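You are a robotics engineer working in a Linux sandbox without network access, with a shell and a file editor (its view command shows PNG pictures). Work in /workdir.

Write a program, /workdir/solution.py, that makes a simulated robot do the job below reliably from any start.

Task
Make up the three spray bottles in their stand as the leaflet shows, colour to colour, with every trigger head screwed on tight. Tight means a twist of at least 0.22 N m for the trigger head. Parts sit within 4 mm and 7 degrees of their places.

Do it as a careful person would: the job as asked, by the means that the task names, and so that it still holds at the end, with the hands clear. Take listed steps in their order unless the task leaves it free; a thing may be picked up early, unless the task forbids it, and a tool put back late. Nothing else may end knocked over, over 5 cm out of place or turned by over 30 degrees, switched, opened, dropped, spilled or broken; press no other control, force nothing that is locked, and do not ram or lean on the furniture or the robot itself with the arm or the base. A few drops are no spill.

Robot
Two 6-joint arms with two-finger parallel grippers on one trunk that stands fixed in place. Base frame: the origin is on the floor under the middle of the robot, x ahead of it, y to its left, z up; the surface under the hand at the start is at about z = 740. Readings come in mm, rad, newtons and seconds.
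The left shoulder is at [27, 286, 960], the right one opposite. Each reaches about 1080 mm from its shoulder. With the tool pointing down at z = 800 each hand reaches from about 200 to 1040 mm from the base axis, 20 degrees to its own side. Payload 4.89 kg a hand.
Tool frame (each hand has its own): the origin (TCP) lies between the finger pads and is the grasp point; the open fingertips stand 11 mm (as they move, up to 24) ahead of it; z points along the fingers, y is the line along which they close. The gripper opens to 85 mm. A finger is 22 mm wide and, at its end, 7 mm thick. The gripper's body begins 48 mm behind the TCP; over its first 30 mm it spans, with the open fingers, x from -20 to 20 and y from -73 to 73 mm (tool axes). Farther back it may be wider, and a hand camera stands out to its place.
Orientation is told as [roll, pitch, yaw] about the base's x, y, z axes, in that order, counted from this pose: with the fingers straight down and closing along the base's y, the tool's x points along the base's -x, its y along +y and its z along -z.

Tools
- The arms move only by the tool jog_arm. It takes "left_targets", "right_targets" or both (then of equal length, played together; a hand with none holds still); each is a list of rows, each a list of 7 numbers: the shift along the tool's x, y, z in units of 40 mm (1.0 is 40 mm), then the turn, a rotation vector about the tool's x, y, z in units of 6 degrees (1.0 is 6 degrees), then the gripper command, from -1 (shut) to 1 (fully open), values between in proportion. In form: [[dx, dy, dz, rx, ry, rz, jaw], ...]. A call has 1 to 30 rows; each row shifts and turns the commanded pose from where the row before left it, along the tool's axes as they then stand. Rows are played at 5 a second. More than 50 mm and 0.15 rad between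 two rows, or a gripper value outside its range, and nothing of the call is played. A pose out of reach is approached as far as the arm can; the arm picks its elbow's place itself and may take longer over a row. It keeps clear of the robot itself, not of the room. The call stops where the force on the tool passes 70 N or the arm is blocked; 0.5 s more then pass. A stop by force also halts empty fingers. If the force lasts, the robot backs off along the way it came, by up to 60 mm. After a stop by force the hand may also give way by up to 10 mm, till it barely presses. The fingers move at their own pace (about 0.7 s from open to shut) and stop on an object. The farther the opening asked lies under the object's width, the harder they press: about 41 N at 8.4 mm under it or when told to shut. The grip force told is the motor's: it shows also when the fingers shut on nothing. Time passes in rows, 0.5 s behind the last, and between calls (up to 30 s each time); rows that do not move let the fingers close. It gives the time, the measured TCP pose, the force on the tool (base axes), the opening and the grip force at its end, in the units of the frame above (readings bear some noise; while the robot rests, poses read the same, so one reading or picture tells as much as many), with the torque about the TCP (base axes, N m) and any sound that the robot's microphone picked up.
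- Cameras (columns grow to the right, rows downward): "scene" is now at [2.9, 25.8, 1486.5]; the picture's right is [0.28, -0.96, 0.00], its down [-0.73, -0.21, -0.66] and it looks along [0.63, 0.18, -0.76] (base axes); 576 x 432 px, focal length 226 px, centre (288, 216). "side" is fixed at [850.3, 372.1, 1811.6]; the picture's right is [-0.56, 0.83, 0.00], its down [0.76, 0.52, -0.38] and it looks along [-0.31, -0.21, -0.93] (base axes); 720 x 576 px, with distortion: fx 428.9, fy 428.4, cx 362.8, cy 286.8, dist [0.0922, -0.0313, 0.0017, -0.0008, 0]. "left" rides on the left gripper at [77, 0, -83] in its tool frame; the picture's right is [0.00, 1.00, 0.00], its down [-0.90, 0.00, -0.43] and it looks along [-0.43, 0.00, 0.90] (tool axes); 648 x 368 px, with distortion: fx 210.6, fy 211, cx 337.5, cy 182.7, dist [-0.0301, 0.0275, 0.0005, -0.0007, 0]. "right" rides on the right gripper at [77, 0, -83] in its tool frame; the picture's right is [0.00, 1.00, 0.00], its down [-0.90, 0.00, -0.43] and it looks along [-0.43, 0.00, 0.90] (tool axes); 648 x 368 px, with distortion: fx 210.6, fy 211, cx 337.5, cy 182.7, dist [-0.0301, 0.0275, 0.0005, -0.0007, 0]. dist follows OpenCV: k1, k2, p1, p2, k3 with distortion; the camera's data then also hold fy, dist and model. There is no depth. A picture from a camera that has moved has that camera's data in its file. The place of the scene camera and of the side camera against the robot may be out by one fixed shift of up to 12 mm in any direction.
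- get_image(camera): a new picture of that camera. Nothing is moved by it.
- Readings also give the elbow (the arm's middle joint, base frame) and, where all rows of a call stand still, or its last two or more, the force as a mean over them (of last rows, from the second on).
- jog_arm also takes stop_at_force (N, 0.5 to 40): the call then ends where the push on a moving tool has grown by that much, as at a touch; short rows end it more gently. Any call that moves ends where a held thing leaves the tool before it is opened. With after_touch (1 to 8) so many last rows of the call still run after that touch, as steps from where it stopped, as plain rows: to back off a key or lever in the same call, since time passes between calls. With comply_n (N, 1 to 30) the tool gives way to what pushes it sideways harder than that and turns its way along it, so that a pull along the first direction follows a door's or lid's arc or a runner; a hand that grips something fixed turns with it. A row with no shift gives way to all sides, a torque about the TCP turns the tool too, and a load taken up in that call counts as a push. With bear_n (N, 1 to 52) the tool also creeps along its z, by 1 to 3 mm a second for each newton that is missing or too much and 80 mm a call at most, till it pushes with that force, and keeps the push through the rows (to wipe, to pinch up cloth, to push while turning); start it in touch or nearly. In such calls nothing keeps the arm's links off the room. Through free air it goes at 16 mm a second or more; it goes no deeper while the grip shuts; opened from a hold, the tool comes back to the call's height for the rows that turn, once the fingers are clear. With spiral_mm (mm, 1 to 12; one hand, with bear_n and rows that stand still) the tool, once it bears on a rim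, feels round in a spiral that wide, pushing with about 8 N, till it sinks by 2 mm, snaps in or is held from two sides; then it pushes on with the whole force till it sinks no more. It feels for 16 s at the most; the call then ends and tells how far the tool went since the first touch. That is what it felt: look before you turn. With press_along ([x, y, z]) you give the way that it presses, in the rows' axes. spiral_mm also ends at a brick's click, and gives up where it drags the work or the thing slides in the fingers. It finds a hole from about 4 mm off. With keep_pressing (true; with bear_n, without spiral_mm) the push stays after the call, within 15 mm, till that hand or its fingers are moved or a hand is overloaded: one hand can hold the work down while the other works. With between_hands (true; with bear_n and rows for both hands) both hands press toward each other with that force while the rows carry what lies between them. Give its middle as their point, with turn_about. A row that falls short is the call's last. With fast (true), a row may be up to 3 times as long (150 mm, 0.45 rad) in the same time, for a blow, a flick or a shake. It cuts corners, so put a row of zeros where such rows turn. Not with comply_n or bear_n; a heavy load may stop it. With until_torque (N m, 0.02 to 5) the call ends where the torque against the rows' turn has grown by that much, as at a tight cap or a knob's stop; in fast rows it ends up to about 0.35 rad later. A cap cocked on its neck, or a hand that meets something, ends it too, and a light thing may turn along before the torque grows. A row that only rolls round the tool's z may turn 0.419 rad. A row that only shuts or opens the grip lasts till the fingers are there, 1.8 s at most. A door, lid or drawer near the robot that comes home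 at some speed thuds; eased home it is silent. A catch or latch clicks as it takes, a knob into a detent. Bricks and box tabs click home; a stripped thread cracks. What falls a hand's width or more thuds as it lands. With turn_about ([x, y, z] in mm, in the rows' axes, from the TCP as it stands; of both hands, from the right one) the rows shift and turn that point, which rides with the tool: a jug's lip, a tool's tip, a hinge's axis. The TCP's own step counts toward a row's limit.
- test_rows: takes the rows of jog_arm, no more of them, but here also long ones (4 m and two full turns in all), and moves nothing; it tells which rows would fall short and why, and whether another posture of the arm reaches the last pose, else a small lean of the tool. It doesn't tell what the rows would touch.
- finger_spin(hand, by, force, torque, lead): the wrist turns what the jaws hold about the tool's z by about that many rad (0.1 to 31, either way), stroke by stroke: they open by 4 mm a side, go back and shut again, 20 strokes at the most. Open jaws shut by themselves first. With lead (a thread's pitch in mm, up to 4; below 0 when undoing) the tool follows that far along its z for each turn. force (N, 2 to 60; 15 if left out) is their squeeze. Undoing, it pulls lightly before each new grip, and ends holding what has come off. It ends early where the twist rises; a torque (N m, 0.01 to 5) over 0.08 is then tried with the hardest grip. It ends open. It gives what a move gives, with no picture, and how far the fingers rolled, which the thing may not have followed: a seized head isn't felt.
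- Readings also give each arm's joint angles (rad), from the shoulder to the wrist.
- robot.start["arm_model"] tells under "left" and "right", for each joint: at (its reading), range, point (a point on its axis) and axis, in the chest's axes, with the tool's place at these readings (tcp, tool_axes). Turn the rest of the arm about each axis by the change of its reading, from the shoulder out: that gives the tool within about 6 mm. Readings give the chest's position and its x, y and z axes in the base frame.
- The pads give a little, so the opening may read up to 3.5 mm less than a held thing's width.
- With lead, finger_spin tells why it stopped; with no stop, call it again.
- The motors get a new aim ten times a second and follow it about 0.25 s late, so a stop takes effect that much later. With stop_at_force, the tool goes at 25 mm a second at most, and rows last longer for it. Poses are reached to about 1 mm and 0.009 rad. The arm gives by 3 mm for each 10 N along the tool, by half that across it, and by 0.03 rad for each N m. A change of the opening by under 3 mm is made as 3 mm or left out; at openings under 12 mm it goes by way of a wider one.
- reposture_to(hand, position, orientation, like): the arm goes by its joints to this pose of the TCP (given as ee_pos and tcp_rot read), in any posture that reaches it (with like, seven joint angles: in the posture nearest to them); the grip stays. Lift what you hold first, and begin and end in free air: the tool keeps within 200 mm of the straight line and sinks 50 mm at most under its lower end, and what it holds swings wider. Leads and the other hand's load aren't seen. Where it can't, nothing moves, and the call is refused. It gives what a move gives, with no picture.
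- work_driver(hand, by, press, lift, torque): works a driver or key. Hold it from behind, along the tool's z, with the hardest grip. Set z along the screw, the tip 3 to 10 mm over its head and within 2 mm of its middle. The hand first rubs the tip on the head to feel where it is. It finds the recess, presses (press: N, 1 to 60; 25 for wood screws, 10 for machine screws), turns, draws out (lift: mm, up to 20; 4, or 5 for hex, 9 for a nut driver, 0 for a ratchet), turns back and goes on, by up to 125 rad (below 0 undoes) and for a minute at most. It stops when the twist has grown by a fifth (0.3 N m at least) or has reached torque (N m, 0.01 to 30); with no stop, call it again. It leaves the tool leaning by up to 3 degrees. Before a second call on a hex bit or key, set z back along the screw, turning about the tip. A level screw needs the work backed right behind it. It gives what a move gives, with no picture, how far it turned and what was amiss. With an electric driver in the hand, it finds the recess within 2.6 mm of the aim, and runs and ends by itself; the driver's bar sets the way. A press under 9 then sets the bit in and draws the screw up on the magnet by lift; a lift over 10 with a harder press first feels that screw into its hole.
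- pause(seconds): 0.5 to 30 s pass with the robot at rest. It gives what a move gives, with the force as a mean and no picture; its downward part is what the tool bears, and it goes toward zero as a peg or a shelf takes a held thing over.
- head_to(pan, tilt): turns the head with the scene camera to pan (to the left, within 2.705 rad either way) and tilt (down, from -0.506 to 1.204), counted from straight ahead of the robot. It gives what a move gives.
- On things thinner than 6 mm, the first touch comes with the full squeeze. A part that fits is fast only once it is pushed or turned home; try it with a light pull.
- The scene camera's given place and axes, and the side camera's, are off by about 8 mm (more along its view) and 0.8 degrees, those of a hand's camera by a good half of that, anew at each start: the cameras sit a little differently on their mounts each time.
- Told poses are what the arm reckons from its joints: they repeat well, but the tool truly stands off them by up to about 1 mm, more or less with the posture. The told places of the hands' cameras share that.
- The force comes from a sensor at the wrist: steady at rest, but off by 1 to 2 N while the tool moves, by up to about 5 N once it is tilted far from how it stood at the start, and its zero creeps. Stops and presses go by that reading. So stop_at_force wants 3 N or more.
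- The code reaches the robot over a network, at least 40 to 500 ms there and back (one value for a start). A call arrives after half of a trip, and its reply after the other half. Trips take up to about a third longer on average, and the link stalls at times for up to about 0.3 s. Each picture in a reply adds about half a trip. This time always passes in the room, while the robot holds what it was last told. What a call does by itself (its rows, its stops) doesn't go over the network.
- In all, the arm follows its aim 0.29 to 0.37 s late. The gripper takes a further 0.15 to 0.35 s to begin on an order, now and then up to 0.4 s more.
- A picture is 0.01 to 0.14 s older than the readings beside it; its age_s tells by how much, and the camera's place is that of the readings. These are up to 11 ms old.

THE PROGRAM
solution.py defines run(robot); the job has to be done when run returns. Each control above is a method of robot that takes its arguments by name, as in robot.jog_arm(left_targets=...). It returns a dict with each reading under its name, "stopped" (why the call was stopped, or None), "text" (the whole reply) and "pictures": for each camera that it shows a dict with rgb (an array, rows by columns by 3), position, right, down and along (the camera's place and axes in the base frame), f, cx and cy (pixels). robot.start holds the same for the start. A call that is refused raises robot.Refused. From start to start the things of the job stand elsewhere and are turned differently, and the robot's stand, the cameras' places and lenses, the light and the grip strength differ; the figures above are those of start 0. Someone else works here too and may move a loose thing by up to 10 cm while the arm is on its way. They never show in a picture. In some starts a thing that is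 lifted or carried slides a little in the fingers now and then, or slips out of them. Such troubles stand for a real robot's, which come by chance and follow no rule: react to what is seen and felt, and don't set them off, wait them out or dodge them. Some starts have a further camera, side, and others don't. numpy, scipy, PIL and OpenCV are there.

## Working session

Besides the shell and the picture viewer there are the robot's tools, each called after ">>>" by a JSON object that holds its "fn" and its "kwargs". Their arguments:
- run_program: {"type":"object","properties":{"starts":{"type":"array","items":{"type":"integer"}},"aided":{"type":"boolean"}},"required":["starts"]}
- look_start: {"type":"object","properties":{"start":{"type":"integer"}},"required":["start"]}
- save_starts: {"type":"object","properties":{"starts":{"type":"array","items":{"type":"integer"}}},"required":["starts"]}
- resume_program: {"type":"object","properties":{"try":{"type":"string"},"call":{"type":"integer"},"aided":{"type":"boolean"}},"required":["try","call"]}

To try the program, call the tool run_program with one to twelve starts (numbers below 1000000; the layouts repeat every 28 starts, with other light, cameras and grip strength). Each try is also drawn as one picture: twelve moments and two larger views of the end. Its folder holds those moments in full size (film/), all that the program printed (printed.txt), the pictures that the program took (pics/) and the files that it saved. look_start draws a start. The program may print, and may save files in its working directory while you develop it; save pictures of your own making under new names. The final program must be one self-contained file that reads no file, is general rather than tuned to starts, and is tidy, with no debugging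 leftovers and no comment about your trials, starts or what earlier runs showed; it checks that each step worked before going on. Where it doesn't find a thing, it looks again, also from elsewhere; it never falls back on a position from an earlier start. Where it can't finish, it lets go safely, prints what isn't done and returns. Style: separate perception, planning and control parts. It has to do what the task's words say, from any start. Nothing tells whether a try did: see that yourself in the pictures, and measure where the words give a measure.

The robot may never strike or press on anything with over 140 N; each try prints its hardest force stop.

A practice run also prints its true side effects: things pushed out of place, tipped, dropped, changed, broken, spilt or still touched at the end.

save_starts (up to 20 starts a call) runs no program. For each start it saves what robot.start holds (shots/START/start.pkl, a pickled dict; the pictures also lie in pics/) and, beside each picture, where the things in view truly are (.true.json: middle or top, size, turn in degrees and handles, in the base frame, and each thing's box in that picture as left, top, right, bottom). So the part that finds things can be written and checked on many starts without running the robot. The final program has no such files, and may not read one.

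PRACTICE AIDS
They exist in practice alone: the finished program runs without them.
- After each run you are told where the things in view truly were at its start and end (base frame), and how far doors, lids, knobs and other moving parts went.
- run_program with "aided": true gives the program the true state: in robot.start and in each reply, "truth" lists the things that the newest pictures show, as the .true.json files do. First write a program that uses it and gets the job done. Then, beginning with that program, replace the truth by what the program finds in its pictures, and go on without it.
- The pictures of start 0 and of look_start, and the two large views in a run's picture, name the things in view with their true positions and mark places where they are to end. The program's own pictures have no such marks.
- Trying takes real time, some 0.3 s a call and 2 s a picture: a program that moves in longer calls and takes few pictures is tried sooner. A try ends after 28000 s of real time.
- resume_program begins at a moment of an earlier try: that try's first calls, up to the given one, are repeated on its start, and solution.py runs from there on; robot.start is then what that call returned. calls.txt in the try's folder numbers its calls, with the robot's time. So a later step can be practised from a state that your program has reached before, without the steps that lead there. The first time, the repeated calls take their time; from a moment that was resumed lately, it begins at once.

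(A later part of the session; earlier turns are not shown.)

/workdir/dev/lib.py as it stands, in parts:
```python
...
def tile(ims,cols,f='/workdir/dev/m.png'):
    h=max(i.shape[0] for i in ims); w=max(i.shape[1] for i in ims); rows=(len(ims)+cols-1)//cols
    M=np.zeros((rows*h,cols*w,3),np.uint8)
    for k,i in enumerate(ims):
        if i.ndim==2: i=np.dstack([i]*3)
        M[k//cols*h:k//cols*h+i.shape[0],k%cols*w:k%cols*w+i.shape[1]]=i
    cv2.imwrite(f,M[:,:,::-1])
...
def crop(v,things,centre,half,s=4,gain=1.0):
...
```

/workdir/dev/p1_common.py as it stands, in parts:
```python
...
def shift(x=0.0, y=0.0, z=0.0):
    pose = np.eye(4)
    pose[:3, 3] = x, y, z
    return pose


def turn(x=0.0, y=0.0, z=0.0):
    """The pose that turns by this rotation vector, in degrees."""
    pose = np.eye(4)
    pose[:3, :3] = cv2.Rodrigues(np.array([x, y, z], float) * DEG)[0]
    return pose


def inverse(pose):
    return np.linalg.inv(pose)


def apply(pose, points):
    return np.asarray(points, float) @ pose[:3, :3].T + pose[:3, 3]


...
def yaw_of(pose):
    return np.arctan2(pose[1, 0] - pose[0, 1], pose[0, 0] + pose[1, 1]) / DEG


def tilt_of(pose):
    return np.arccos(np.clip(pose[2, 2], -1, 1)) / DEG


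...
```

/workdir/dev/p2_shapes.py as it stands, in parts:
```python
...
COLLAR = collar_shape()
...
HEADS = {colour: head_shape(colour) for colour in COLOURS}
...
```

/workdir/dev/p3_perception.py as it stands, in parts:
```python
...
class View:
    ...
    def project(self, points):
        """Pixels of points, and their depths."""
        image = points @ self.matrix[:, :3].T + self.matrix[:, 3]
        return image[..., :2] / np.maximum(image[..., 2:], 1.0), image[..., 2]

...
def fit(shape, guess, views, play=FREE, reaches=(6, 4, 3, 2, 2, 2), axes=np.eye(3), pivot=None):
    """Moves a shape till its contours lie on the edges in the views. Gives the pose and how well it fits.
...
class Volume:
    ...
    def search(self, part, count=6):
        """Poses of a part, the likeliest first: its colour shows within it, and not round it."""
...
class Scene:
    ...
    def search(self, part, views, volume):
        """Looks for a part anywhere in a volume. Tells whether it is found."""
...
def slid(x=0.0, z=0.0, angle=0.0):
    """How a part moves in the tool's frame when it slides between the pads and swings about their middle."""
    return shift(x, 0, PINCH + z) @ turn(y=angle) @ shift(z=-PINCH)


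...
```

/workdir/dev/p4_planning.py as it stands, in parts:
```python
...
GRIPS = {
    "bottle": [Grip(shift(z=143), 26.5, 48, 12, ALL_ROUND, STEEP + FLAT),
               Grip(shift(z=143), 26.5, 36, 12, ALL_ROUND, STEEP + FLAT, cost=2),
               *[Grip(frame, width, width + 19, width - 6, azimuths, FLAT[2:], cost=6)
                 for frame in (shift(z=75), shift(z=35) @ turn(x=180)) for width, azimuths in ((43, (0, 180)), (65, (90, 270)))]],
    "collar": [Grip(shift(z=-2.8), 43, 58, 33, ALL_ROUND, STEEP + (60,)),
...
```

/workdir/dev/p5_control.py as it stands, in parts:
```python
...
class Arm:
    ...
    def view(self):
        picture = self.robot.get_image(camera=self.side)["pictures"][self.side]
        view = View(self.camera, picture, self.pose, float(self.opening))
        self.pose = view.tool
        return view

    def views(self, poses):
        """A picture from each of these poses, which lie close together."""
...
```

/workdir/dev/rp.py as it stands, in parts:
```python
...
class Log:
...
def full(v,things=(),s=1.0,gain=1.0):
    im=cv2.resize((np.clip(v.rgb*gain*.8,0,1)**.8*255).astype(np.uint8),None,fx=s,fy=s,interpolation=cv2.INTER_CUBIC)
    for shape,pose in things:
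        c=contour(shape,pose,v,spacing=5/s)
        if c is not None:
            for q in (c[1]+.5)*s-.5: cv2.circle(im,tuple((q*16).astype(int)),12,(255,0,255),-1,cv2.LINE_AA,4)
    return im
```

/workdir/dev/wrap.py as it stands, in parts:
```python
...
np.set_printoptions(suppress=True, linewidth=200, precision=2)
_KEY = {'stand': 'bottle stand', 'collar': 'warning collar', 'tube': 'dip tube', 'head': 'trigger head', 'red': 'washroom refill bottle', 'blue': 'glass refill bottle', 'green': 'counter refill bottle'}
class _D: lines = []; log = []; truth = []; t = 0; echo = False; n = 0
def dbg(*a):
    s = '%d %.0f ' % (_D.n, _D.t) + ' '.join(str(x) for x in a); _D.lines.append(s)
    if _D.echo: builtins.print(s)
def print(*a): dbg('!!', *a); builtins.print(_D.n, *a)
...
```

```bash
cd /workdir; awk '$1>=440 && $1<=496' runs/024_start50/dbg.txt | cut -c1-150 | grep -v "stopped in row"; grep -h "held" runs/024_start{50,54,32}/dbg.txt | awk '{print}' | cut -c1-170 | grep -v "t0)$" | head -50
```

```text
444 746  held  d [0.8 0.  0. ] [ 0. -3.  0.] [ 589.   -12.7 1025.2] y30 t3 err [ 5.  -1.7 -0.8] (y-57 t1)
444 746  seat green bottle True 0.66 [586.3  -9.8 838.3] y-90 t0 err [-0.7  0.2 -0.7] (y92 t0)
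452 755  held  d [-1.3  0.   0. ] [0.  4.5 0. ] [ 580.6   -5.9 1025.2] y30 t5 err [ 1.6  0.1 -1.8] (y-57 t5)
452 755  seat green bottle True 0.65 [587.3  -9.8 838.3] y-88 t0 err [ 0.3  0.2 -0.7] (y92 t0)
454 767  put o 10.1 rel target [ 0.7 -0.3 -1.2]
457 770  sits True 0.67 [587.3  -9.8 852.6] y32 t0 err [-0.7 -0.8 -1.4] (y-54 t0)
457 770 CK tube
465 780 close tube True 0.63 [ 700.6 -283.2  833.3] y-0 t0 err [ 0.6  0.8 -1.7] (y-87 t0)
466 780 PICK tube right g0 L0 cost 0.5 -> blue bottle 
470 787  still True 0.51 0.59 [ 700.8 -282.9  833.8] y-0 t1 err [ 0.8  1.1 -1.2] (y-87 t0)
473 794  still True 0.49 0.55 [ 701.1 -282.7  834.1] y0 t1 err [ 1.1  1.3 -0.9] (y-87 t0)
476 799  still True 0.34 0.51 [ 701.2 -282.9  833.7] y0 t1 err [ 1.2  1.1 -1.3] (y-87 t0)
483 810  held  d [-1.1  0.   0. ] [0. 4. 0.] [ 577.1  107.8 1025.5] y33 t4 err [-3.9  4.8 -1.5] (y-54 t2)
483 810  seat blue bottle True 0.46 [581.8 104.5 839.1] y93 t0 err [-0.2  0.5  0.1] (y92 t0)
491 820  held  d [-1.5  0.   0.1] [-0.   5.2 -0. ] [ 574.7  108.  1025.6] y34 t5 err [-12.3   8.   -1.4] (y-53 t5)
491 820  seat blue bottle True 0.47 [581.8 103.9 838.8] y93 t0 err [-0.2 -0.1 -0.2] (y92 t0)
146 160  held 0.74 0.80 (13 fits) d [-0.3  0.1 -0.4] [-0.1  0.1 -0. ] [577.5 220.8 886.5] y92 t0 err [-0.5 -0.2  0.5] (y-88 t1)
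179 220  held 0.19 0.74 (13 fits) d [ 1.5 -0.1  2. ] [ 0.1 -3.9 -0.1] [578.5 102.5 885.1] y93 t4 err [1.5 0.5 2.1] (y92 t4)
211 289  held 0.01 0.39 (13 fits) d [ 0. -0.  0.] [ 0. -0. -0.] [696.1   7.  859.7] y80 t0 err [-20.9  -2.   -2.3] (y76 t14)
249 362  held 0.18 0.69 (13 fits) d [-0.9 -0.4  5.2] [ 0.1  0.4 -0.1] [444.3  91.9 856.6] y-160 t0 err [-0.7  0.9 -4.4] (y24 t1)
314 498  held 0.82 0.88 (13 fits) d [0.2 0.6 0.3] [-0.   0.1  0. ] [587.4 -10.2 942.8] y3 t0 err [-0.6 -0.2 -1.2] (y53 t1)
347 565  held 0.79 0.86 (13 fits) d [ 0.  -0.1 -0.2] [ 0.  -0.2  0. ] [578.4 220.5 943.2] y2 t0 err [ 0.4 -0.5  0.2] (y37 t1)
379 619  held 0.76 0.80 (13 fits) d [-0.5 -0.1 -0.4] [ 0. -0. -0.] [583.6 104.6 944.1] y-27 t0 err [0.6 0.6 0.1] (y-106 t1)
410 680  held  d [0. 0. 0.] [0. 0. 0.] [ 578.4  220.6 1026.7] y31 t0 err [3.4 0.6 0.7] (y-56 t1)
444 746  held  d [0.8 0.  0. ] [ 0. -3.  0.] [ 589.   -12.7 1025.2] y30 t3 err [ 5.  -1.7 -0.8] (y-57 t1)
452 755  held  d [-1.3  0.   0. ] [0.  4.5 0. ] [ 580.6   -5.9 1025.2] y30 t5 err [ 1.6  0.1 -1.8] (y-57 t5)
483 810  held  d [-1.1  0.   0. ] [0. 4. 0.] [ 577.1  107.8 1025.5] y33 t4 err [-3.9  4.8 -1.5] (y-54 t2)
491 820  held  d [-1.5  0.   0.1] [-0.   5.2 -0. ] [ 574.7  108.  1025.6] y34 t5 err [-12.3   8.   -1.4] (y-53 t5)
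517 910  held  d [0. 0. 0.] [0. 0. 0.] [ 581.6  103.8 1025. ] y33 t0 err [-22.4  10.8  -6. ] (y-52 t17)
149 227  held 0.60 0.65 (13 fits) d [-0.2 -0.2 -0.2] [ 0.   0.3 -0.2] [454.7 177.9 886.6] y70 t1 err [ 0.7 -0.1 -1.4] (y-110 t1)
271 488   jog l 11 {} [508.6, 200.0, 974.4] yaw -35.1 F [-0.1, -1.3, 0.6] Tz -0.05 o 30.7 stopped in row 11 (left hand): the held thing left the tool; thud
315 562   jog l 1 {} [474.5, 240.2, 783.0] yaw -115.8 F [-0.1, 0.0, 0.8] Tz -0.03 o 23.5 stopped in row 1 (left hand): the held thing left the tool;  
433 793  held 0.21 0.41 (13 fits) d [-0.  -0.1  0. ] [ 0. -0.  0.] [454.7 177.6 942.5] y-20 t0 err [1.7 0.6 1.5] (y85 t170)
441 804  held 0.26 0.47 (13 fits) d [ 0.1 -0.2  0.1] [ 0.  -0.1  0. ] [454.  177.7 943.2] y-20 t0 err [ 1.  -0.3  1.2] (y85 t172)
467 850  held 0.27 0.45 (13 fits) d [-0.4  0.  -0.2] [ 0.  0. -0.] [453.1 177.2 943.2] y-20 t0 err [ 1.1 -0.8 -1.8] (y84 t170)
491 898  held 0.02 0.47 (13 fits) d [-0. -0. -0.] [-0. -0.  0.] [491.8 239.8 785.4] y-8 t11 err [-0.2 -0.2 -6.6] (y90 t166)
518 962   jog r 1 {} [495.4, 239.7, 773.7] yaw -87.4 F [0.7, 0.2, 2.0] Tz -0.04 o 33.1 stopped in row 1 (right hand): the held thing left the tool; 
212 300  held 0.26 0.71 (13 fits) d [ 0.6 -0.3 -0.6] [ 0.1 -4.2 -0.4] [743.5 403.7 861.7] y0 t4 err [ 0.5 -1.3 -1.3] (y1 t4)
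276 437  held 0.71 0.79 (13 fits) d [-0.4 -0.5 -0.3] [ 0.  -0.1 -0. ] [591.7 -42.8 942.8] y-16 t0 err [ 0.7 -1.8 -0.2] (y164 t3)
308 500  held 0.75 0.79 (13 fits) d [-0.2 -0.5 -0.1] [ 0.  -0.1  0. ] [512.6  38.2 942.4] y-46 t0 err [ 0.6 -0.8 -0.6] (y-15 t2)
345 578  held 0.30 0.76 (13 fits) d [ 0.2 -0.4  4.1] [ 0.2 -1.   0.2] [431.  121.1 938.9] y-16 t1 err [ 0.  -0.9 -0.1] (y156 t3)
377 640  held  d [0. 0. 0.] [0. 0. 0.] [ 591.7  -46.2 1024.5] y14 t0 err [ 2.7 -0.2 -0.5] (y-76 t1)
409 709  held  d [0. 0. 0.] [0. 0. 0.] [ 432.1  122.8 1025.3] y44 t0 err [-0.9  0.8 -1.7] (y-45 t1)
441 773  held  d [-0.  0.  0.] [0. 0. 0.] [ 511.2   36.7 1024.2] y43 t0 err [ 1.2  0.7 -1.8] (y-47 t1)
484 857  held 0.47 0.51 (13 fits) d [ 0.  -0.  -0.1] [ 0. -0.  0.] [582.4 -58.7 985.4] y-35 t0 err [ 1.4  1.3 -3.6] (y-35 t5)
510 904  held 0.39 0.56 (13 fits) d [ 0.2 -0.1  1.8] [-0.  -5.  -0.4] [584.7 -57.6 982.4] y-32 t5 err [ 2.7  2.4 -4.6] (y-32 t3)
534 956  held 0.26 0.62 (13 fits) d [ 2.2 -0.2  1.8] [-0.1 -0.6  0.3] [ 536.2 -193.3  819.2] y179 t1 err [ 0.2 -2.3 -1.8] (y179 t3)
565 1009  held 0.06 0.41 (13 fits) d [ 3.  -0.5 15.5] [ -0.1 -12.9  -0.9] [584.9 -57.2 968.4] y-30 t13 err [3.9 4.8 5.4] (y-31 t2)
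574 1019  held 0.41 0.54 (13 fits) d [-2.5 -0.1  9. ] [-0.  10.7  0.1] [581.8 -64.9 981.3] y-30 t11 err [ 0.8  0.1 -0.7] (y-30 t14)
608 1090  held 0.34 0.60 (13 fits) d [ 2.  -0.1  3.2] [ 0.  -5.7 -0. ] [586.2 -57.  981.4] y-31 t6 err [ 1.2 -1.  -0.6] (y-31 t5)
639 1162  held 0.48 0.66 (13 fits) d [1.1 0.  3.5] [ 0.  -4.7  0.4] [ 535.4 -195.3  815.3] y180 t14 err [ 0.4 -4.3 -4.7] (y180 t8)
672 1228  held 0.56 0.64 (13 fits) d [0.4 0.2 0.4] [ 0.  -0.2 -0.3] [425.6 109.  987.3] y-25 t0 err [ 0.6  1.  -0.7] (y-25 t1)
776 1444  held 0.58 0.62 (13 fits) d [-0.5 -0.  -0.4] [ 0.   0.3 -0.5] [520.8  26.6 986.6] y35 t1 err [-1.2 -0.4 -0.4] (y35 t1)
878 1658  held 0.32 0.51 (13 fits) d [-1.3 -0.1  2.2] [-0.1 -7.8 -0.3] [587.6 -55.1 983.3] y-30 t8 err [ 2.6  3.9 -4.7] (y-31 t1)
886 1669  held 0.49 0.51 (13 fits) d [-0.  0. -0.] [ 0. -0. -0.] [582.9 -59.1 986.8] y-31 t0 err [ 1.9  2.9 -5.2] (y-32 t7)
912 1718  held 0.50 0.52 (13 fits) d [ 0.   0.  -0.1] [ 0. -0.  0.] [583.5 -59.  987.8] y-29 t0 err [ 1.5  3.  -5.2] (y-29 t7)
936 1770  held 0.45 0.52 (13 fits) d [ 0.1  0.  -0. ] [ 0.  -0.   0.1] [ 535.4 -195.1  821.2] y179 t0 err [ 0.4 -5.1 -4.8] (y179 t7)
943 1779  held 0.45 0.52 (13 fits) d [ 0. -0. -0.] [-0. -0. -0.] [ 535.9 -194.5  820.4] y179 t0 err [ 0.9 -4.5 -5.6] (y179 t7)
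978 1846  held 0.36 0.52 (13 fits) d [0.1 0.4 1.3] [ 0.1 -1.2  0.5] [583.6 -58.  985.8] y-29 t2 err [ 0.6  2.  -4.2] (y-28 t2)
986 1857  held 0.52 0.52 (13 fits) d [0.  0.1 0. ] [0. 0. 0.] [584.4 -55.9 987.2] y-29 t0 err [ 0.4  2.1 -3.8] (y-28 t3)
```

```bash
cd /workdir/dev; cat > t1.py <<'E'
from ck import *
L=Log('024_start50'); ims=[]
for a,b in ((436,444),(445,452),(477,483),(484,491),(512,517)):
    V=L.views(a,b)[-2:]
    for v in V:
        t=min([t for t in v.truth if t['name']=='dip tube'],key=lambda t:np.linalg.norm(np.subtract(t['centre'],v.tool[:3,3])))
        c=apply(inverse(v.tool),t['centre']); print(v.n,c,t['tilt'],v.tool[:3,3],{k:t[k] for k in t if k not in('name','centre','box')})
        im=full(v,s=3)[90*3:260*3,290*3:385*3].copy()
        for ang in (-10,-5,0,5,10):
            g=GRIPS['tube'][0].poses[0]; p=v.project(apply(v.tool,(slid(angle=ang)@inverse(g))[:3,3]))[0]; p=((p+.5)*3-(290*3,270)).astype(int)
            cv2.putText(im,str(ang),(5,int(p[1])+4),0,.4,(255,0,255))
            cv2.line(im,(30,int(p[1])),(90,int(p[1])),(255,0,255))
        ims.append(im)
tile(ims,5)
E
OMP_NUM_THREADS=1 python3 t1.py
```

```text
442 [  0.99  -0.59 100.37] 1 [ 636.52   17.41 1150.37] {'size': [26.0, 26.0, 174.0], 'yaw': -57.0, 'tilt': 1, 'foot_top_z': [963.0, 1138.0]}
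444 [  0.71  -0.99 100.44] 1 [ 585.38  -10.21 1126.44] {'size': [26.0, 26.0, 174.0], 'yaw': -57.0, 'tilt': 1, 'foot_top_z': [939.0, 1114.0]}
450 [ 3.23 -0.5  99.66] 5 [ 637.31   17.93 1149.36] {'size': [26.0, 26.0, 174.0], 'yaw': -57.0, 'tilt': 5, 'foot_top_z': [962.0, 1138.0]}
452 [ 3.69 -0.87 99.6 ] 5 [ 587.14   -9.81 1126.27] {'size': [26.0, 26.0, 174.0], 'yaw': -57.0, 'tilt': 5, 'foot_top_z': [939.0, 1115.0]}
481 [  0.54  -2.01 100.65] 2 [ 585.89   47.02 1152.63] {'size': [26.0, 26.0, 174.0], 'yaw': -54.0, 'tilt': 2, 'foot_top_z': [965.0, 1140.0]}
483 [ 0.31 -2.56 99.71] 2 [ 582.01  105.48 1126.71] {'size': [26.0, 26.0, 174.0], 'yaw': -54.0, 'tilt': 2, 'foot_top_z': [939.0, 1114.0]}
489 [-1.21 -1.85 99.62] 5 [ 584.67   47.84 1154.27] {'size': [26.0, 26.0, 174.0], 'yaw': -54.0, 'tilt': 5, 'foot_top_z': [967.0, 1143.0]}
491 [-0.86 -1.71 99.91] 5 [ 580.87  105.61 1126.58] {'size': [26.0, 26.0, 174.0], 'yaw': -53.0, 'tilt': 5, 'foot_top_z': [939.0, 1115.0]}
515 [-11.2   -0.24  98.07] 18 [ 628.24  137.11 1130.9 ] {'size': [26.0, 26.0, 174.0], 'yaw': -52.0, 'tilt': 18, 'foot_top_z': [948.0, 1124.0]}
517 [-11.76   0.31  98.24] 17 [ 579.54  104.91 1126.13] {'size': [26.0, 26.0, 174.0], 'yaw': -52.0, 'tilt': 17, 'foot_top_z': [943.0, 1119.0]}
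```

View /workdir/dev/m.png

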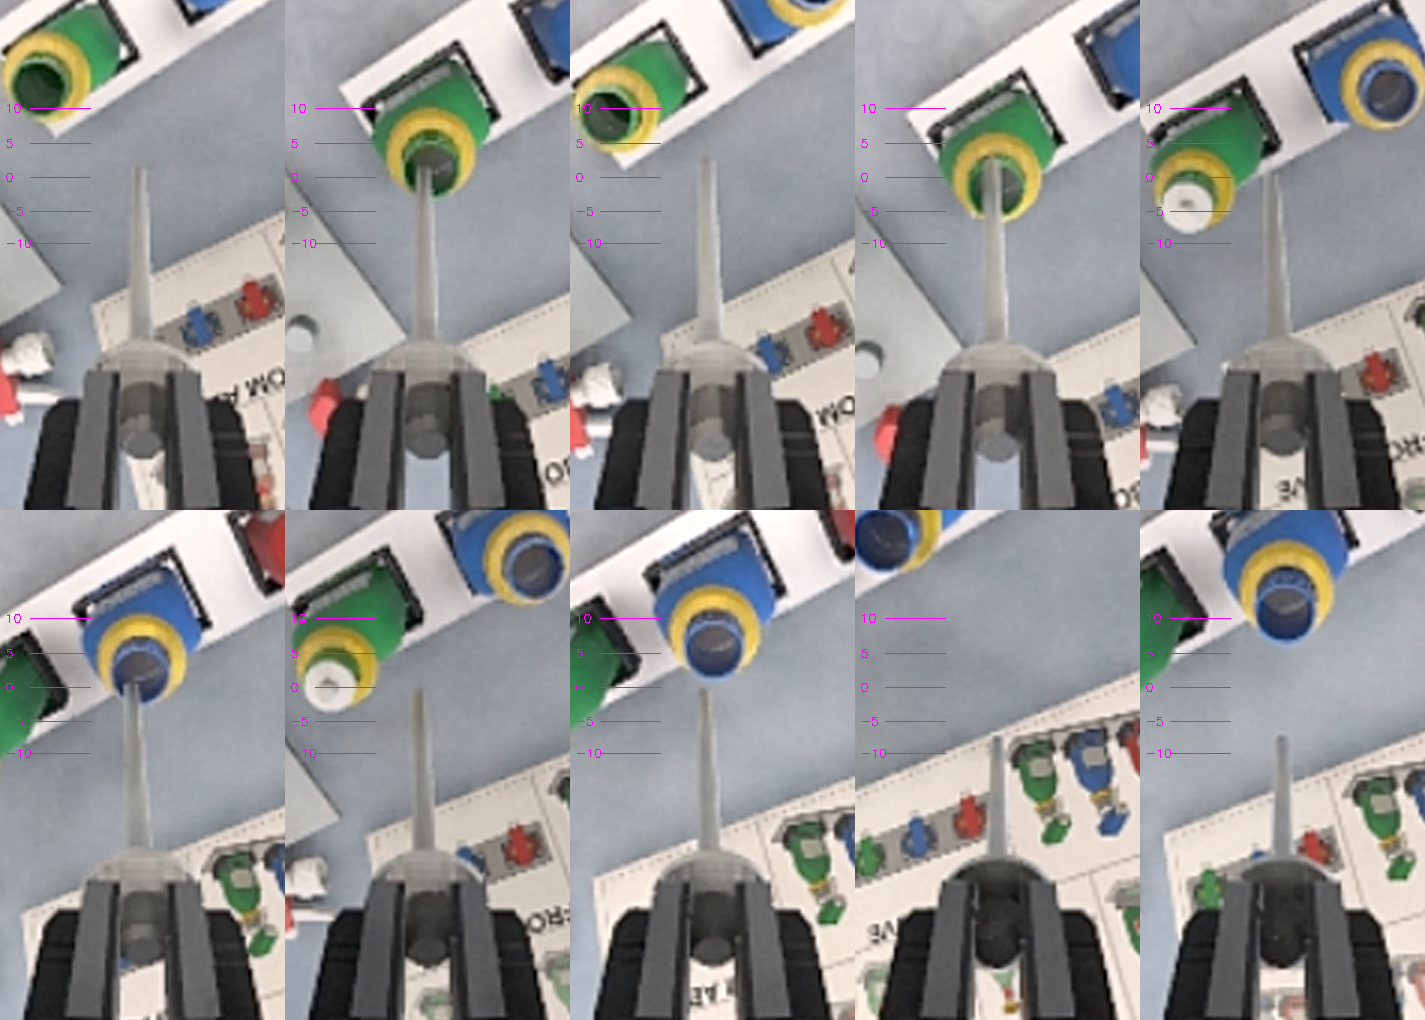

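```bash
cd /workdir; grep -v "twist\|still\|stopped in row" runs/024_start32/dbg.txt | awk '$1>=455' | cut -c1-150 | head -70; echo; grep -v "twist\|still" runs/024_start54/dbg.txt | awk '$1>=255' | cut -c1-170 | grep -v "the force on the tool"
```

```text
458 812 close green head True 0.76 0.75 [ 535.2 -194.2  780.4] y179 t0 err [ 0.2 -1.2 -1.6] (y-180 t0)
459 812 PICK green head left g0 L0 cost 0.4 -> green bottle 
476 846  held 0.21 0.50 (13 fits) d [ 1.2 -0.3  1.7] [-0.1 -5.6 -0.3] [583.7 -57.  982.1] y-37 t5 err [ 1.7  2.  -3.9] (y-37 t0)
476 846  seat green bottle True 0.44 [591.7 -46.  838.4] y-43 t0 err [ 0.7 -2.  -0.6] (y-46 t0)
484 857  held 0.47 0.51 (13 fits) d [ 0.  -0.  -0.1] [ 0. -0.  0.] [582.4 -58.7 985.4] y-35 t0 err [ 1.4  1.3 -3.6] (y-35 t5)
484 857  seat green bottle True 0.52 [592.1 -45.9 838.5] y-40 t0 err [ 1.1 -1.9 -0.5] (y-46 t0)
510 904  held 0.39 0.56 (13 fits) d [ 0.2 -0.1  1.8] [-0.  -5.  -0.4] [584.7 -57.6 982.4] y-32 t5 err [ 2.7  2.4 -4.6] (y-32 t3)
510 904  seat green bottle True 0.52 [592.5 -46.1 838.7] y-39 t0 err [ 1.5 -2.1 -0.3] (y-46 t0)
531 948 !! green head: it doesn't go in; trying again
534 956  held 0.26 0.62 (13 fits) d [ 2.2 -0.2  1.8] [-0.1 -0.6  0.3] [ 536.2 -193.3  819.2] y179 t1 err [ 0.2 -2.3 -1.8] (y179 t3)
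536 962  put o 28.1 rel target [-0.3 -1.1  1. ]
538 966 CK green head
546 974 close green head True 0.79 0.67 [ 533.6 -189.6  780.3] y180 t0 err [-0.4  0.4 -1.7] (y-179 t7)
547 974 PICK green head left g0 L0 cost 0.4 -> green bottle 
565 1009  held 0.06 0.41 (13 fits) d [ 3.  -0.5 15.5] [ -0.1 -12.9  -0.9] [584.9 -57.2 968.4] y-30 t13 err [3.9 4.8 5.4] (y-31 t2)
565 1009  seat green bottle True 0.49 [592.3 -45.4 838.8] y-38 t0 err [-3.7  6.6 -3.2] (y-45 t9)
574 1019  held 0.41 0.54 (13 fits) d [-2.5 -0.1  9. ] [-0.  10.7  0.1] [581.8 -64.9 981.3] y-30 t11 err [ 0.8  0.1 -0.7] (y-30 t14)
574 1019  seat green bottle False 0.07 [592.3 -45.4 838.8] y-38 t0 err [ 0.3  6.6 -5.2] (y-44 t7)
582 1033 close stand True 0.59 [511.7  38.  763.6] y-46 t0 err [ 0.7 -1.   0.6] (y-46 t0)
608 1090  held 0.34 0.60 (13 fits) d [ 2.  -0.1  3.2] [ 0.  -5.7 -0. ] [586.2 -57.  981.4] y-31 t6 err [ 1.2 -1.  -0.6] (y-31 t5)
608 1090  seat green bottle False 0.08 [592.4 -45.8 839.8] y-38 t0 err [ 1.4  5.2 -2.2] (y-44 t6)
615 1102 close stand True 0.61 [512.   38.3 763.9] y-46 t0 err [ 1.  -0.7  0.9] (y-46 t0)
636 1155 !! green head: it doesn't go in; trying again
639 1162  held 0.48 0.66 (13 fits) d [1.1 0.  3.5] [ 0.  -4.7  0.4] [ 535.4 -195.3  815.3] y180 t14 err [ 0.4 -4.3 -4.7] (y180 t8)
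641 1169  put o 28.1 rel target [-0.2 -2.5 -2.4]
643 1172 CK red head
654 1192 close red head True 0.60 [ 729.9 -327.2  761.6] y-34 t89 err [ 0.9 -0.2  2.6] (y46 t90)
655 1192 PICK red head right g2 L62 cost 2.6 -> red bottle 
672 1228  held 0.56 0.64 (13 fits) d [0.4 0.2 0.4] [ 0.  -0.2 -0.3] [425.6 109.  987.3] y-25 t0 err [ 0.6  1.  -0.7] (y-25 t1)
672 1228  seat red bottle True  [433.2 122.7 840. ] y132 t0 err [1.2 0.7 1. ] (y-46 t0)
674 1235  put o 34.7 rel target [-0.9 -0.1 -1.9]
677 1238  sits True 0.68 [426.7 108.8 947. ] y-25 t0 err [2.7 1.8 1. ] (y-25 t0)
677 1238 CK red head
689 1260 close red head True 0.75 0.75 [423.6 106.8 943.5] y-25 t0 err [-0.4 -0.2 -2.5] (y-25 t0)
689 1260 PICK red head left g0 L0 cost 0.0 -> red bottle 
707 1293  ANEW -17.4
749 1394  sits True 0.74 [419.5 110.3 938.6] y-47 t0 err [ 0.5  0.3 -1.4] (y-47 t0)
749 1394 SCREWED red head turned 742.0 True [419.5 110.3 938.6] y-47 t0 err [ 0.5  0.3 -1.4] (y-47 t0)
749 1394 CK blue head
758 1405 close blue head True 0.67 [ 386.2 -168.7  762.2] y10 t104 err [1.2 0.3 0.2] (y-169 t105)
759 1405 PICK blue head left g2 L73 cost 3.2 -> blue bottle 
776 1444  held 0.58 0.62 (13 fits) d [-0.5 -0.  -0.4] [ 0.   0.3 -0.5] [520.8  26.6 986.6] y35 t1 err [-1.2 -0.4 -0.4] (y35 t1)
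776 1444  seat blue bottle True 0.43 [511.6  36.4 839.6] y134 t0 err [ 0.6 -1.6  0.6] (y135 t0)
778 1451  put o 34.7 rel target [-0.8  0.2 -0.9]
781 1454  sits True 0.69 [520.7  24.1 946.6] y37 t0 err [-0.3 -0.9  0.6] (y37 t0)
781 1454 CK blue head
789 1464 close blue head True 0.72 0.71 [520.9  24.4 944.8] y37 t0 err [-0.1 -0.6 -1.2] (y37 t0)
789 1464 PICK blue head left g0 L0 cost 0.0 -> blue bottle 
808 1497  ANEW -79.5
847 1596  sits True 0.77 [500.9  26.6 939.2] y-47 t0 err [ 0.9 -1.4 -0.8] (y-46 t0)
847 1596 SCREWED blue head turned 740.4 True [500.9  26.6 939.2] y-47 t0 err [ 0.9 -1.4 -0.8] (y-46 t0)
847 1596 CK green head
857 1614 close green head True 0.70 0.62 [ 535.  -193.7  779.8] y179 t0 err [ 0.  -0.7 -2.2] (y180 t0)
860 1620 PICK green head left g0 L0 cost 0.5 -> green bottle 
878 1658  held 0.32 0.51 (13 fits) d [-1.3 -0.1  2.2] [-0.1 -7.8 -0.3] [587.6 -55.1 983.3] y-30 t8 err [ 2.6  3.9 -4.7] (y-31 t1)
878 1658  seat green bottle True 0.50 [590.9 -45.3 840. ] y-39 t0 err [-0.1 -2.3  1. ] (y-45 t0)
886 1669  held 0.49 0.51 (13 fits) d [-0.  0. -0.] [ 0. -0. -0.] [582.9 -59.1 986.8] y-31 t0 err [ 1.9  2.9 -5.2] (y-32 t7)
886 1669  seat green bottle True 0.53 [590.9 -45.1 840.1] y-36 t0 err [-0.1 -2.1  1.1] (y-45 t0)
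912 1718  held 0.50 0.52 (13 fits) d [ 0.   0.  -0.1] [ 0. -0.  0.] [583.5 -59.  987.8] y-29 t0 err [ 1.5  3.  -5.2] (y-29 t7)
912 1718  seat green bottle True 0.50 [591.7 -44.3 840.1] y-36 t0 err [ 0.7 -1.3  1.1] (y-45 t0)
933 1762 !! green head: it doesn't go in; trying again
936 1770  held 0.45 0.52 (13 fits) d [ 0.1  0.  -0. ] [ 0.  -0.   0.1] [ 535.4 -195.1  821.2] y179 t0 err [ 0.4 -5.1 -4.8] (y179 t7)
943 1779  held 0.45 0.52 (13 fits) d [ 0. -0. -0.] [-0. -0. -0.] [ 535.9 -194.5  820.4] y179 t0 err [ 0.9 -4.5 -5.6] (y179 t7)
949 1792 CK green head
957 1801 close green head True 0.77 [ 534.8 -191.   779.2] y177 t9 err [-0.2 -1.  -2.8] (y177 t8)
961 1811 PICK green head right g0 L0 cost 0.5 -> green bottle 
978 1846  held 0.36 0.52 (13 fits) d [0.1 0.4 1.3] [ 0.1 -1.2  0.5] [583.6 -58.  985.8] y-29 t2 err [ 0.6  2.  -4.2] (y-28 t2)
978 1846  seat green bottle True 0.51 [591.2 -42.3 840. ] y-37 t0 err [0.2 0.7 1. ] (y-45 t0)
986 1857  held 0.52 0.52 (13 fits) d [0.  0.1 0. ] [0. 0. 0.] [584.4 -55.9 987.2] y-29 t0 err [ 0.4  2.1 -3.8] (y-28 t3)
986 1857  seat green bottle True 0.46 [591.  -42.6 839.8] y-38 t0 err [-0.   0.4  0.8] (y-45 t0)

256 456 close collar True 0.82 [255.8 455.2 747.5] y-2 t4 err [-0.2 -0.8  2.5] (y157 t0)
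257 456 PICK collar left g0 L30 cost 1.2 -> red bottle 
271 488   jog l 11 {} [508.6, 200.0, 974.4] yaw -35.1 F [-0.1, -1.3, 0.6] Tz -0.05 o 30.7 stopped in row 11 (left hand): the held thing left the tool; thud
273 491 !! collar: it slipped out of the fingers; trying again
273 491 FIND collar [505. 203. 952.]
281 501  sits False 0.00 [454.7 177.9 899. ] y70 t0 err [-20.3 -64.1 143. ] (y112 t172)
289 511 take_in missing [] 42767
296 521 CK collar
303 532 close collar True 0.80 [475.5 241.9 764.3] y4 t3 err [ 0.5 -0.1  8.3] (y112 t172)
304 532 PICK collar left g0 L15 cost 0.5 -> blue bottle 
315 562   jog l 1 {} [474.5, 240.2, 783.0] yaw -115.8 F [-0.1, 0.0, 0.8] Tz -0.03 o 23.5 stopped in row 1 (left hand): the held thing left the tool;  
317 566 !! collar: the grip failed; trying again
317 566 CK collar
325 580 close collar True 0.85 [240.  318.6 746.8] y3 t3 err [-0.  -0.4  1.8] (y-63 t0)
326 580 PICK collar left g0 L30 cost 2.6 -> blue bottle 
344 623  held 0.57 0.67 (13 fits) d [-0.1 -0.2 -0. ] [-0.  0. -0.] [415.8  70.6 943.3] y-50 t0 err [ 0.8 -0.4  0.3] (y-117 t0)
344 623  seat blue bottle True 0.53 [416.1  68.7 839.1] y70 t0 err [ 1.1 -0.3  0.1] (y-110 t0)
346 631  put o 41.5 rel target [-0.2 -1.1  0.6]
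349 635  sits True 0.75 [416.   68.8 899.1] y-50 t0 err [1.  0.8 0.1] (y-118 t0)
349 635 CK collar
360 660 close collar False 0.25 0.50 (5 fits) [475.6 241.9 761.8] y2 t8 err [-12.4   0.9   8.8] (y93 t156)
360 660 !! collar: it isn't where it was; trying again
360 660 FIND collar [476. 242. 762.]
367 670  sits False 0.00 [454.7 177.9 899. ] y70 t0 err [ 39.7 109.9   0. ] (y-118 t0)
374 681 take_in missing [] 45818
386 706 CK collar
394 722 close collar False 0.52 0.52 (6 fits) [489.1 240.8 756.1] y6 t15 err [ 1.1 -0.2  3.1] (y93 t156)
394 722 !! collar: it isn't where it was; trying again
394 722 FIND collar [489. 241. 756.]
401 732 take_in missing [] 48195
408 742 CK collar
415 753 close collar True 0.54 [489.9 240.4 754.8] y-8 t11 err [ 1.9 -0.6  1.8] (y93 t156)
416 753 PICK collar left g0 L0 cost 0.3 -> red bottle 
433 793  held 0.21 0.41 (13 fits) d [-0.  -0.1  0. ] [ 0. -0.  0.] [454.7 177.6 942.5] y-20 t0 err [1.7 0.6 1.5] (y85 t170)
433 793  seat red bottle True 0.61 [453.7 177.9 838.5] y70 t0 err [ 0.7 -0.1 -0.5] (y-110 t0)
441 804  held 0.26 0.47 (13 fits) d [ 0.1 -0.2  0.1] [ 0.  -0.1  0. ] [454.  177.7 943.2] y-20 t0 err [ 1.  -0.3  1.2] (y85 t172)
441 804  seat red bottle True 0.63 [453.6 178.1 838.6] y70 t0 err [ 0.6  0.1 -0.4] (y-110 t0)
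467 850  held 0.27 0.45 (13 fits) d [-0.4  0.  -0.2] [ 0.  0. -0.] [453.1 177.2 943.2] y-20 t0 err [ 1.1 -0.8 -1.8] (y84 t170)
467 850  seat red bottle True 0.57 [453.4 177.7 837.9] y70 t0 err [ 0.4 -0.3 -1.1] (y-110 t0)
488 892 !! collar: it doesn't go in; trying again
491 898  held 0.02 0.47 (13 fits) d [-0. -0. -0.] [-0. -0.  0.] [491.8 239.8 785.4] y-8 t11 err [-0.2 -0.2 -6.6] (y90 t166)
493 905  put o 43.2 rel target [-0.2 -0.2 -2.5]
495 908 CK collar
503 923 close collar True 0.69 [493.8 239.5 754.6] y-8 t3 err [ 1.8 -0.5  4.6] (y85 t166)
506 931 PICK collar right g0 L15 cost 0.6 -> red bottle 
518 962   jog r 1 {} [495.4, 239.7, 773.7] yaw -87.4 F [0.7, 0.2, 2.0] Tz -0.04 o 33.1 stopped in row 1 (right hand): the held thing left the tool; 
520 965 !! collar: the grip failed; trying again
520 965 CK collar
531 989 close collar True 0.03 0.80 (5 fits) [516.5 239.2 754. ] y1 t7 err [-0.5  0.2  8. ] (y96 t180)
532 989 PICK collar left g0 L0 cost 0.2 -> red bottle 
542 1018 !! collar: the hand met something; trying again
542 1018 !! Giving up: the collars could not all be fitted
544 1024 !! Not done: red head, blue head, green head, collar, tube, tube, tube
```

```bash
cd /workdir/dev; cat > t1.py <<'E'
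from ck import *
L=Log('024_start32'); ims=[]
for n in (469,476,484,878,565,978):
    v=L.view(n); t=min([t for t in v.truth if t['name']=='trigger head'],key=lambda t:np.linalg.norm(np.subtract(t['centre'],v.tool[:3,3])))
    print(v.n,apply(inverse(v.tool),t['centre']),t['tilt'],t['yaw'],yaw_of(v.tool),v.opening)
    th=[(HEADS['green'],v.tool@inverse(g)) for g in GRIPS['head'][0].poses[[0,5]]]
    th=[min(th,key=lambda x:np.linalg.norm(apply(x[1],x[0].middle)-t['centre']))]; print('  nominal',apply(inverse(v.tool)@th[0][1],th[0][0].middle))
    ims.append(full(v,th,s=2)[40*2:368*2,230*2:445*2].copy())
tile(ims,3)
E
OMP_NUM_THREADS=1 python3 t1.py
```

```text
469 [18.46 -1.25 24.19] 0 -180.0 -83.83798947439091 50
  nominal [15.4  -0.   25.06]
476 [16.79 -0.22 24.25] 0 -37.0 -13.273013252008832 28
  nominal [15.4   0.   25.06]
484 [16.31  0.04 24.71] 5 -35.0 53.50852634039902 28
  nominal [15.4  -0.   25.06]
878 [15.24  0.12 24.36] 1 -31.0 -138.370459444551 28
  nominal [15.4  -0.   25.06]
565 [18.55  0.18 48.72] 2 -31.0 -122.71144405328899 28
  nominal [15.4   0.   25.06]
978 [16.99  0.06 22.5 ] 2 -28.0 85.61202801707113 28
  nominal [15.4   0.   25.06]
```

View /workdir/dev/m.png

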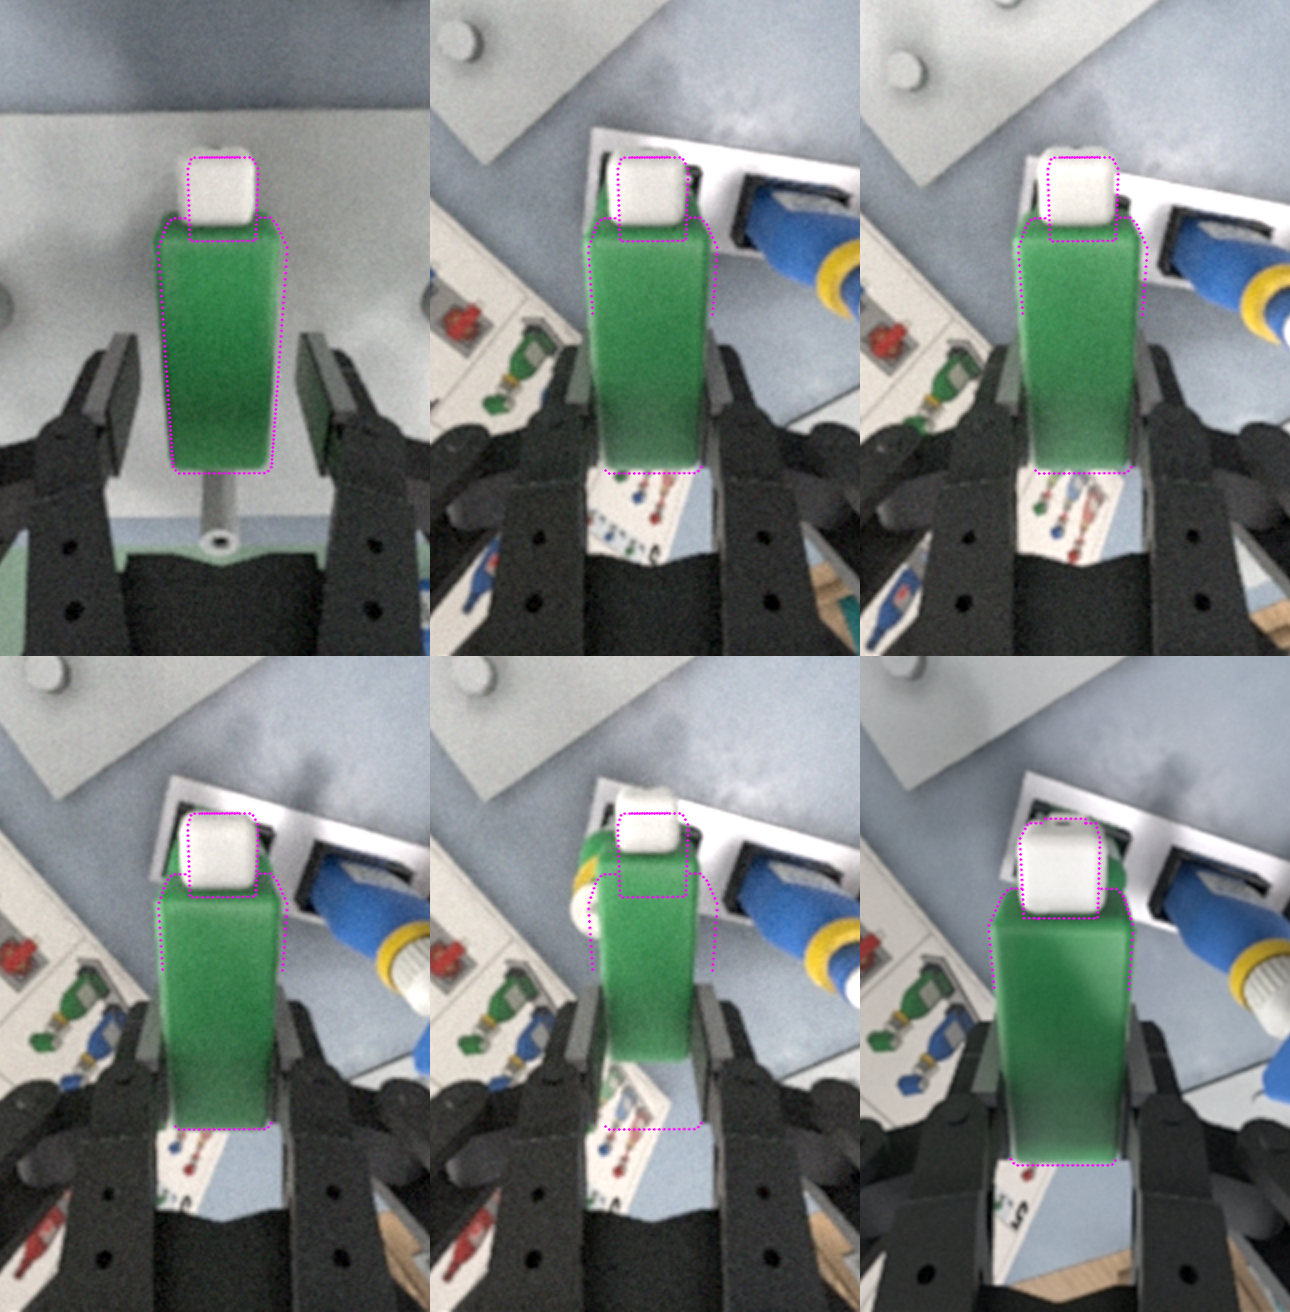

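```bash
cd /workdir/dev
cat > t2.py <<'E'
from ck import *
import re
for run in ('024_start54','024_start32','024_start50','024_start37','023_start2'):
    L=Log(run)
    for line in open(L.dir+'/dbg.txt'):
        if ' close collar' in line:
            n=int(line.split()[0]); V=L.views(0,n) if 0 else [L.view(k) for k in [p for p in L.pics if p<=n][-3:]]
            c=np.array([float(x) for x in re.search(r'\[(.*?)\]',line).group(1).split()])
            T=[t for t in V[-1].truth if t['name']=='warning collar']; t=min(T,key=lambda t:np.linalg.norm(c-t['centre']))
            out=[]
            for flip in (0,180):
                best=max((fit(COLLAR,shift(c[0],c[1],z)@turn(x=flip),V) for z in (c[2],c[2]-8)),key=lambda r:r[1])
                p,m=best; out.append('%.2f t%3.0f dz %4.1f'%(m,tilt_of(p),p[2,3]-t['centre'][2]))
            print(run,n,'true t',t['tilt'],'z',t['centre'][2],' | '.join(out))
E
OMP_NUM_THREADS=1 python3 t2.py
```

```text
024_start54 224 true t 0 z 745.0 0.79 t  7 dz -1.0 | 0.57 t177 dz -8.1
024_start54 256 true t 0 z 745.0 0.82 t  4 dz -0.4 | 0.70 t158 dz -5.8
024_start54 303 true t 172 z 756.0 0.81 t  1 dz  8.3 | 0.82 t172 dz  3.5
024_start54 325 true t 0 z 745.0 0.86 t  3 dz  0.6 | 0.73 t158 dz -4.5
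024_start54 360 true t 156 z 753.0 0.24 t  7 dz -20.3 | 0.25 t160 dz -21.8
024_start54 394 true t 156 z 753.0 0.52 t  4 dz  1.6 | 0.74 t155 dz  0.1
024_start54 415 true t 156 z 753.0 0.51 t  4 dz  1.0 | 0.77 t155 dz  0.4
024_start54 503 true t 166 z 750.0 0.68 t  2 dz  4.8 | 0.67 t176 dz -0.8
024_start54 531 true t 180 z 746.0 0.81 t  8 dz  8.0 | 0.82 t170 dz  3.0
024_start32 257 true t 15 z 751.0 0.82 t 13 dz -1.9 | 0.70 t171 dz -6.4
024_start32 290 true t 15 z 751.0 0.84 t 16 dz -1.0 | 0.67 t172 dz -7.2
024_start32 324 true t 0 z 745.0 0.82 t  6 dz -1.8 | 0.62 t168 dz -9.1
024_start50 296 true t 0 z 745.0 0.83 t  3 dz -2.0 | 0.73 t164 dz -9.3
024_start50 329 true t 12 z 750.0 0.80 t 12 dz  0.1 | 0.67 t170 dz -4.8
024_start50 361 true t 16 z 751.0 0.83 t 12 dz  1.1 | 0.69 t175 dz -5.4
024_start37 252 true t 0 z 745.0 0.78 t  3 dz -0.6 | 0.68 t165 dz -8.1
024_start37 284 true t 0 z 753.0 0.75 t  3 dz  0.0 | 0.64 t164 dz -6.8
024_start37 316 true t 0 z 745.0 0.85 t  4 dz -1.0 | 0.66 t168 dz -9.5
023_start2 262 true t 0 z 745.0 0.71 t  3 dz -1.2 | 0.60 t163 dz -9.0
023_start2 294 true t 0 z 745.0 0.81 t  4 dz -1.2 | 0.67 t165 dz -8.9
023_start2 311 true t 0 z 745.0 0.90 t  0 dz -0.2 | 0.47 t178 dz -8.5
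023_start2 318 true t 0 z 745.0 0.73 t  3 dz -0.2 | 0.61 t162 dz -7.3
023_start2 350 true t 0 z 745.0 0.81 t  2 dz -0.3 | 0.56 t170 dz -3.7
```

```bash
cd /workdir/dev; cat > t2.py <<'E'
from ck import *
L=Log('024_start54'); ims=[]
for n,c in ((325,(240,319,745)),(303,(475,242,756)),(415,(488,241,753)),(531,(517,239,746)),(344,None),(433,None)):
    v=L.view(n)
    if c is None: c=apply(v.tool,(0,0,18)); ims.append(crop(v,[],c,50,4)); continue
    ims.append(crop(v,[],c,40,5))
tile(ims,3)
E
OMP_NUM_THREADS=1 python3 t2.py
```

```text
(no output)
```

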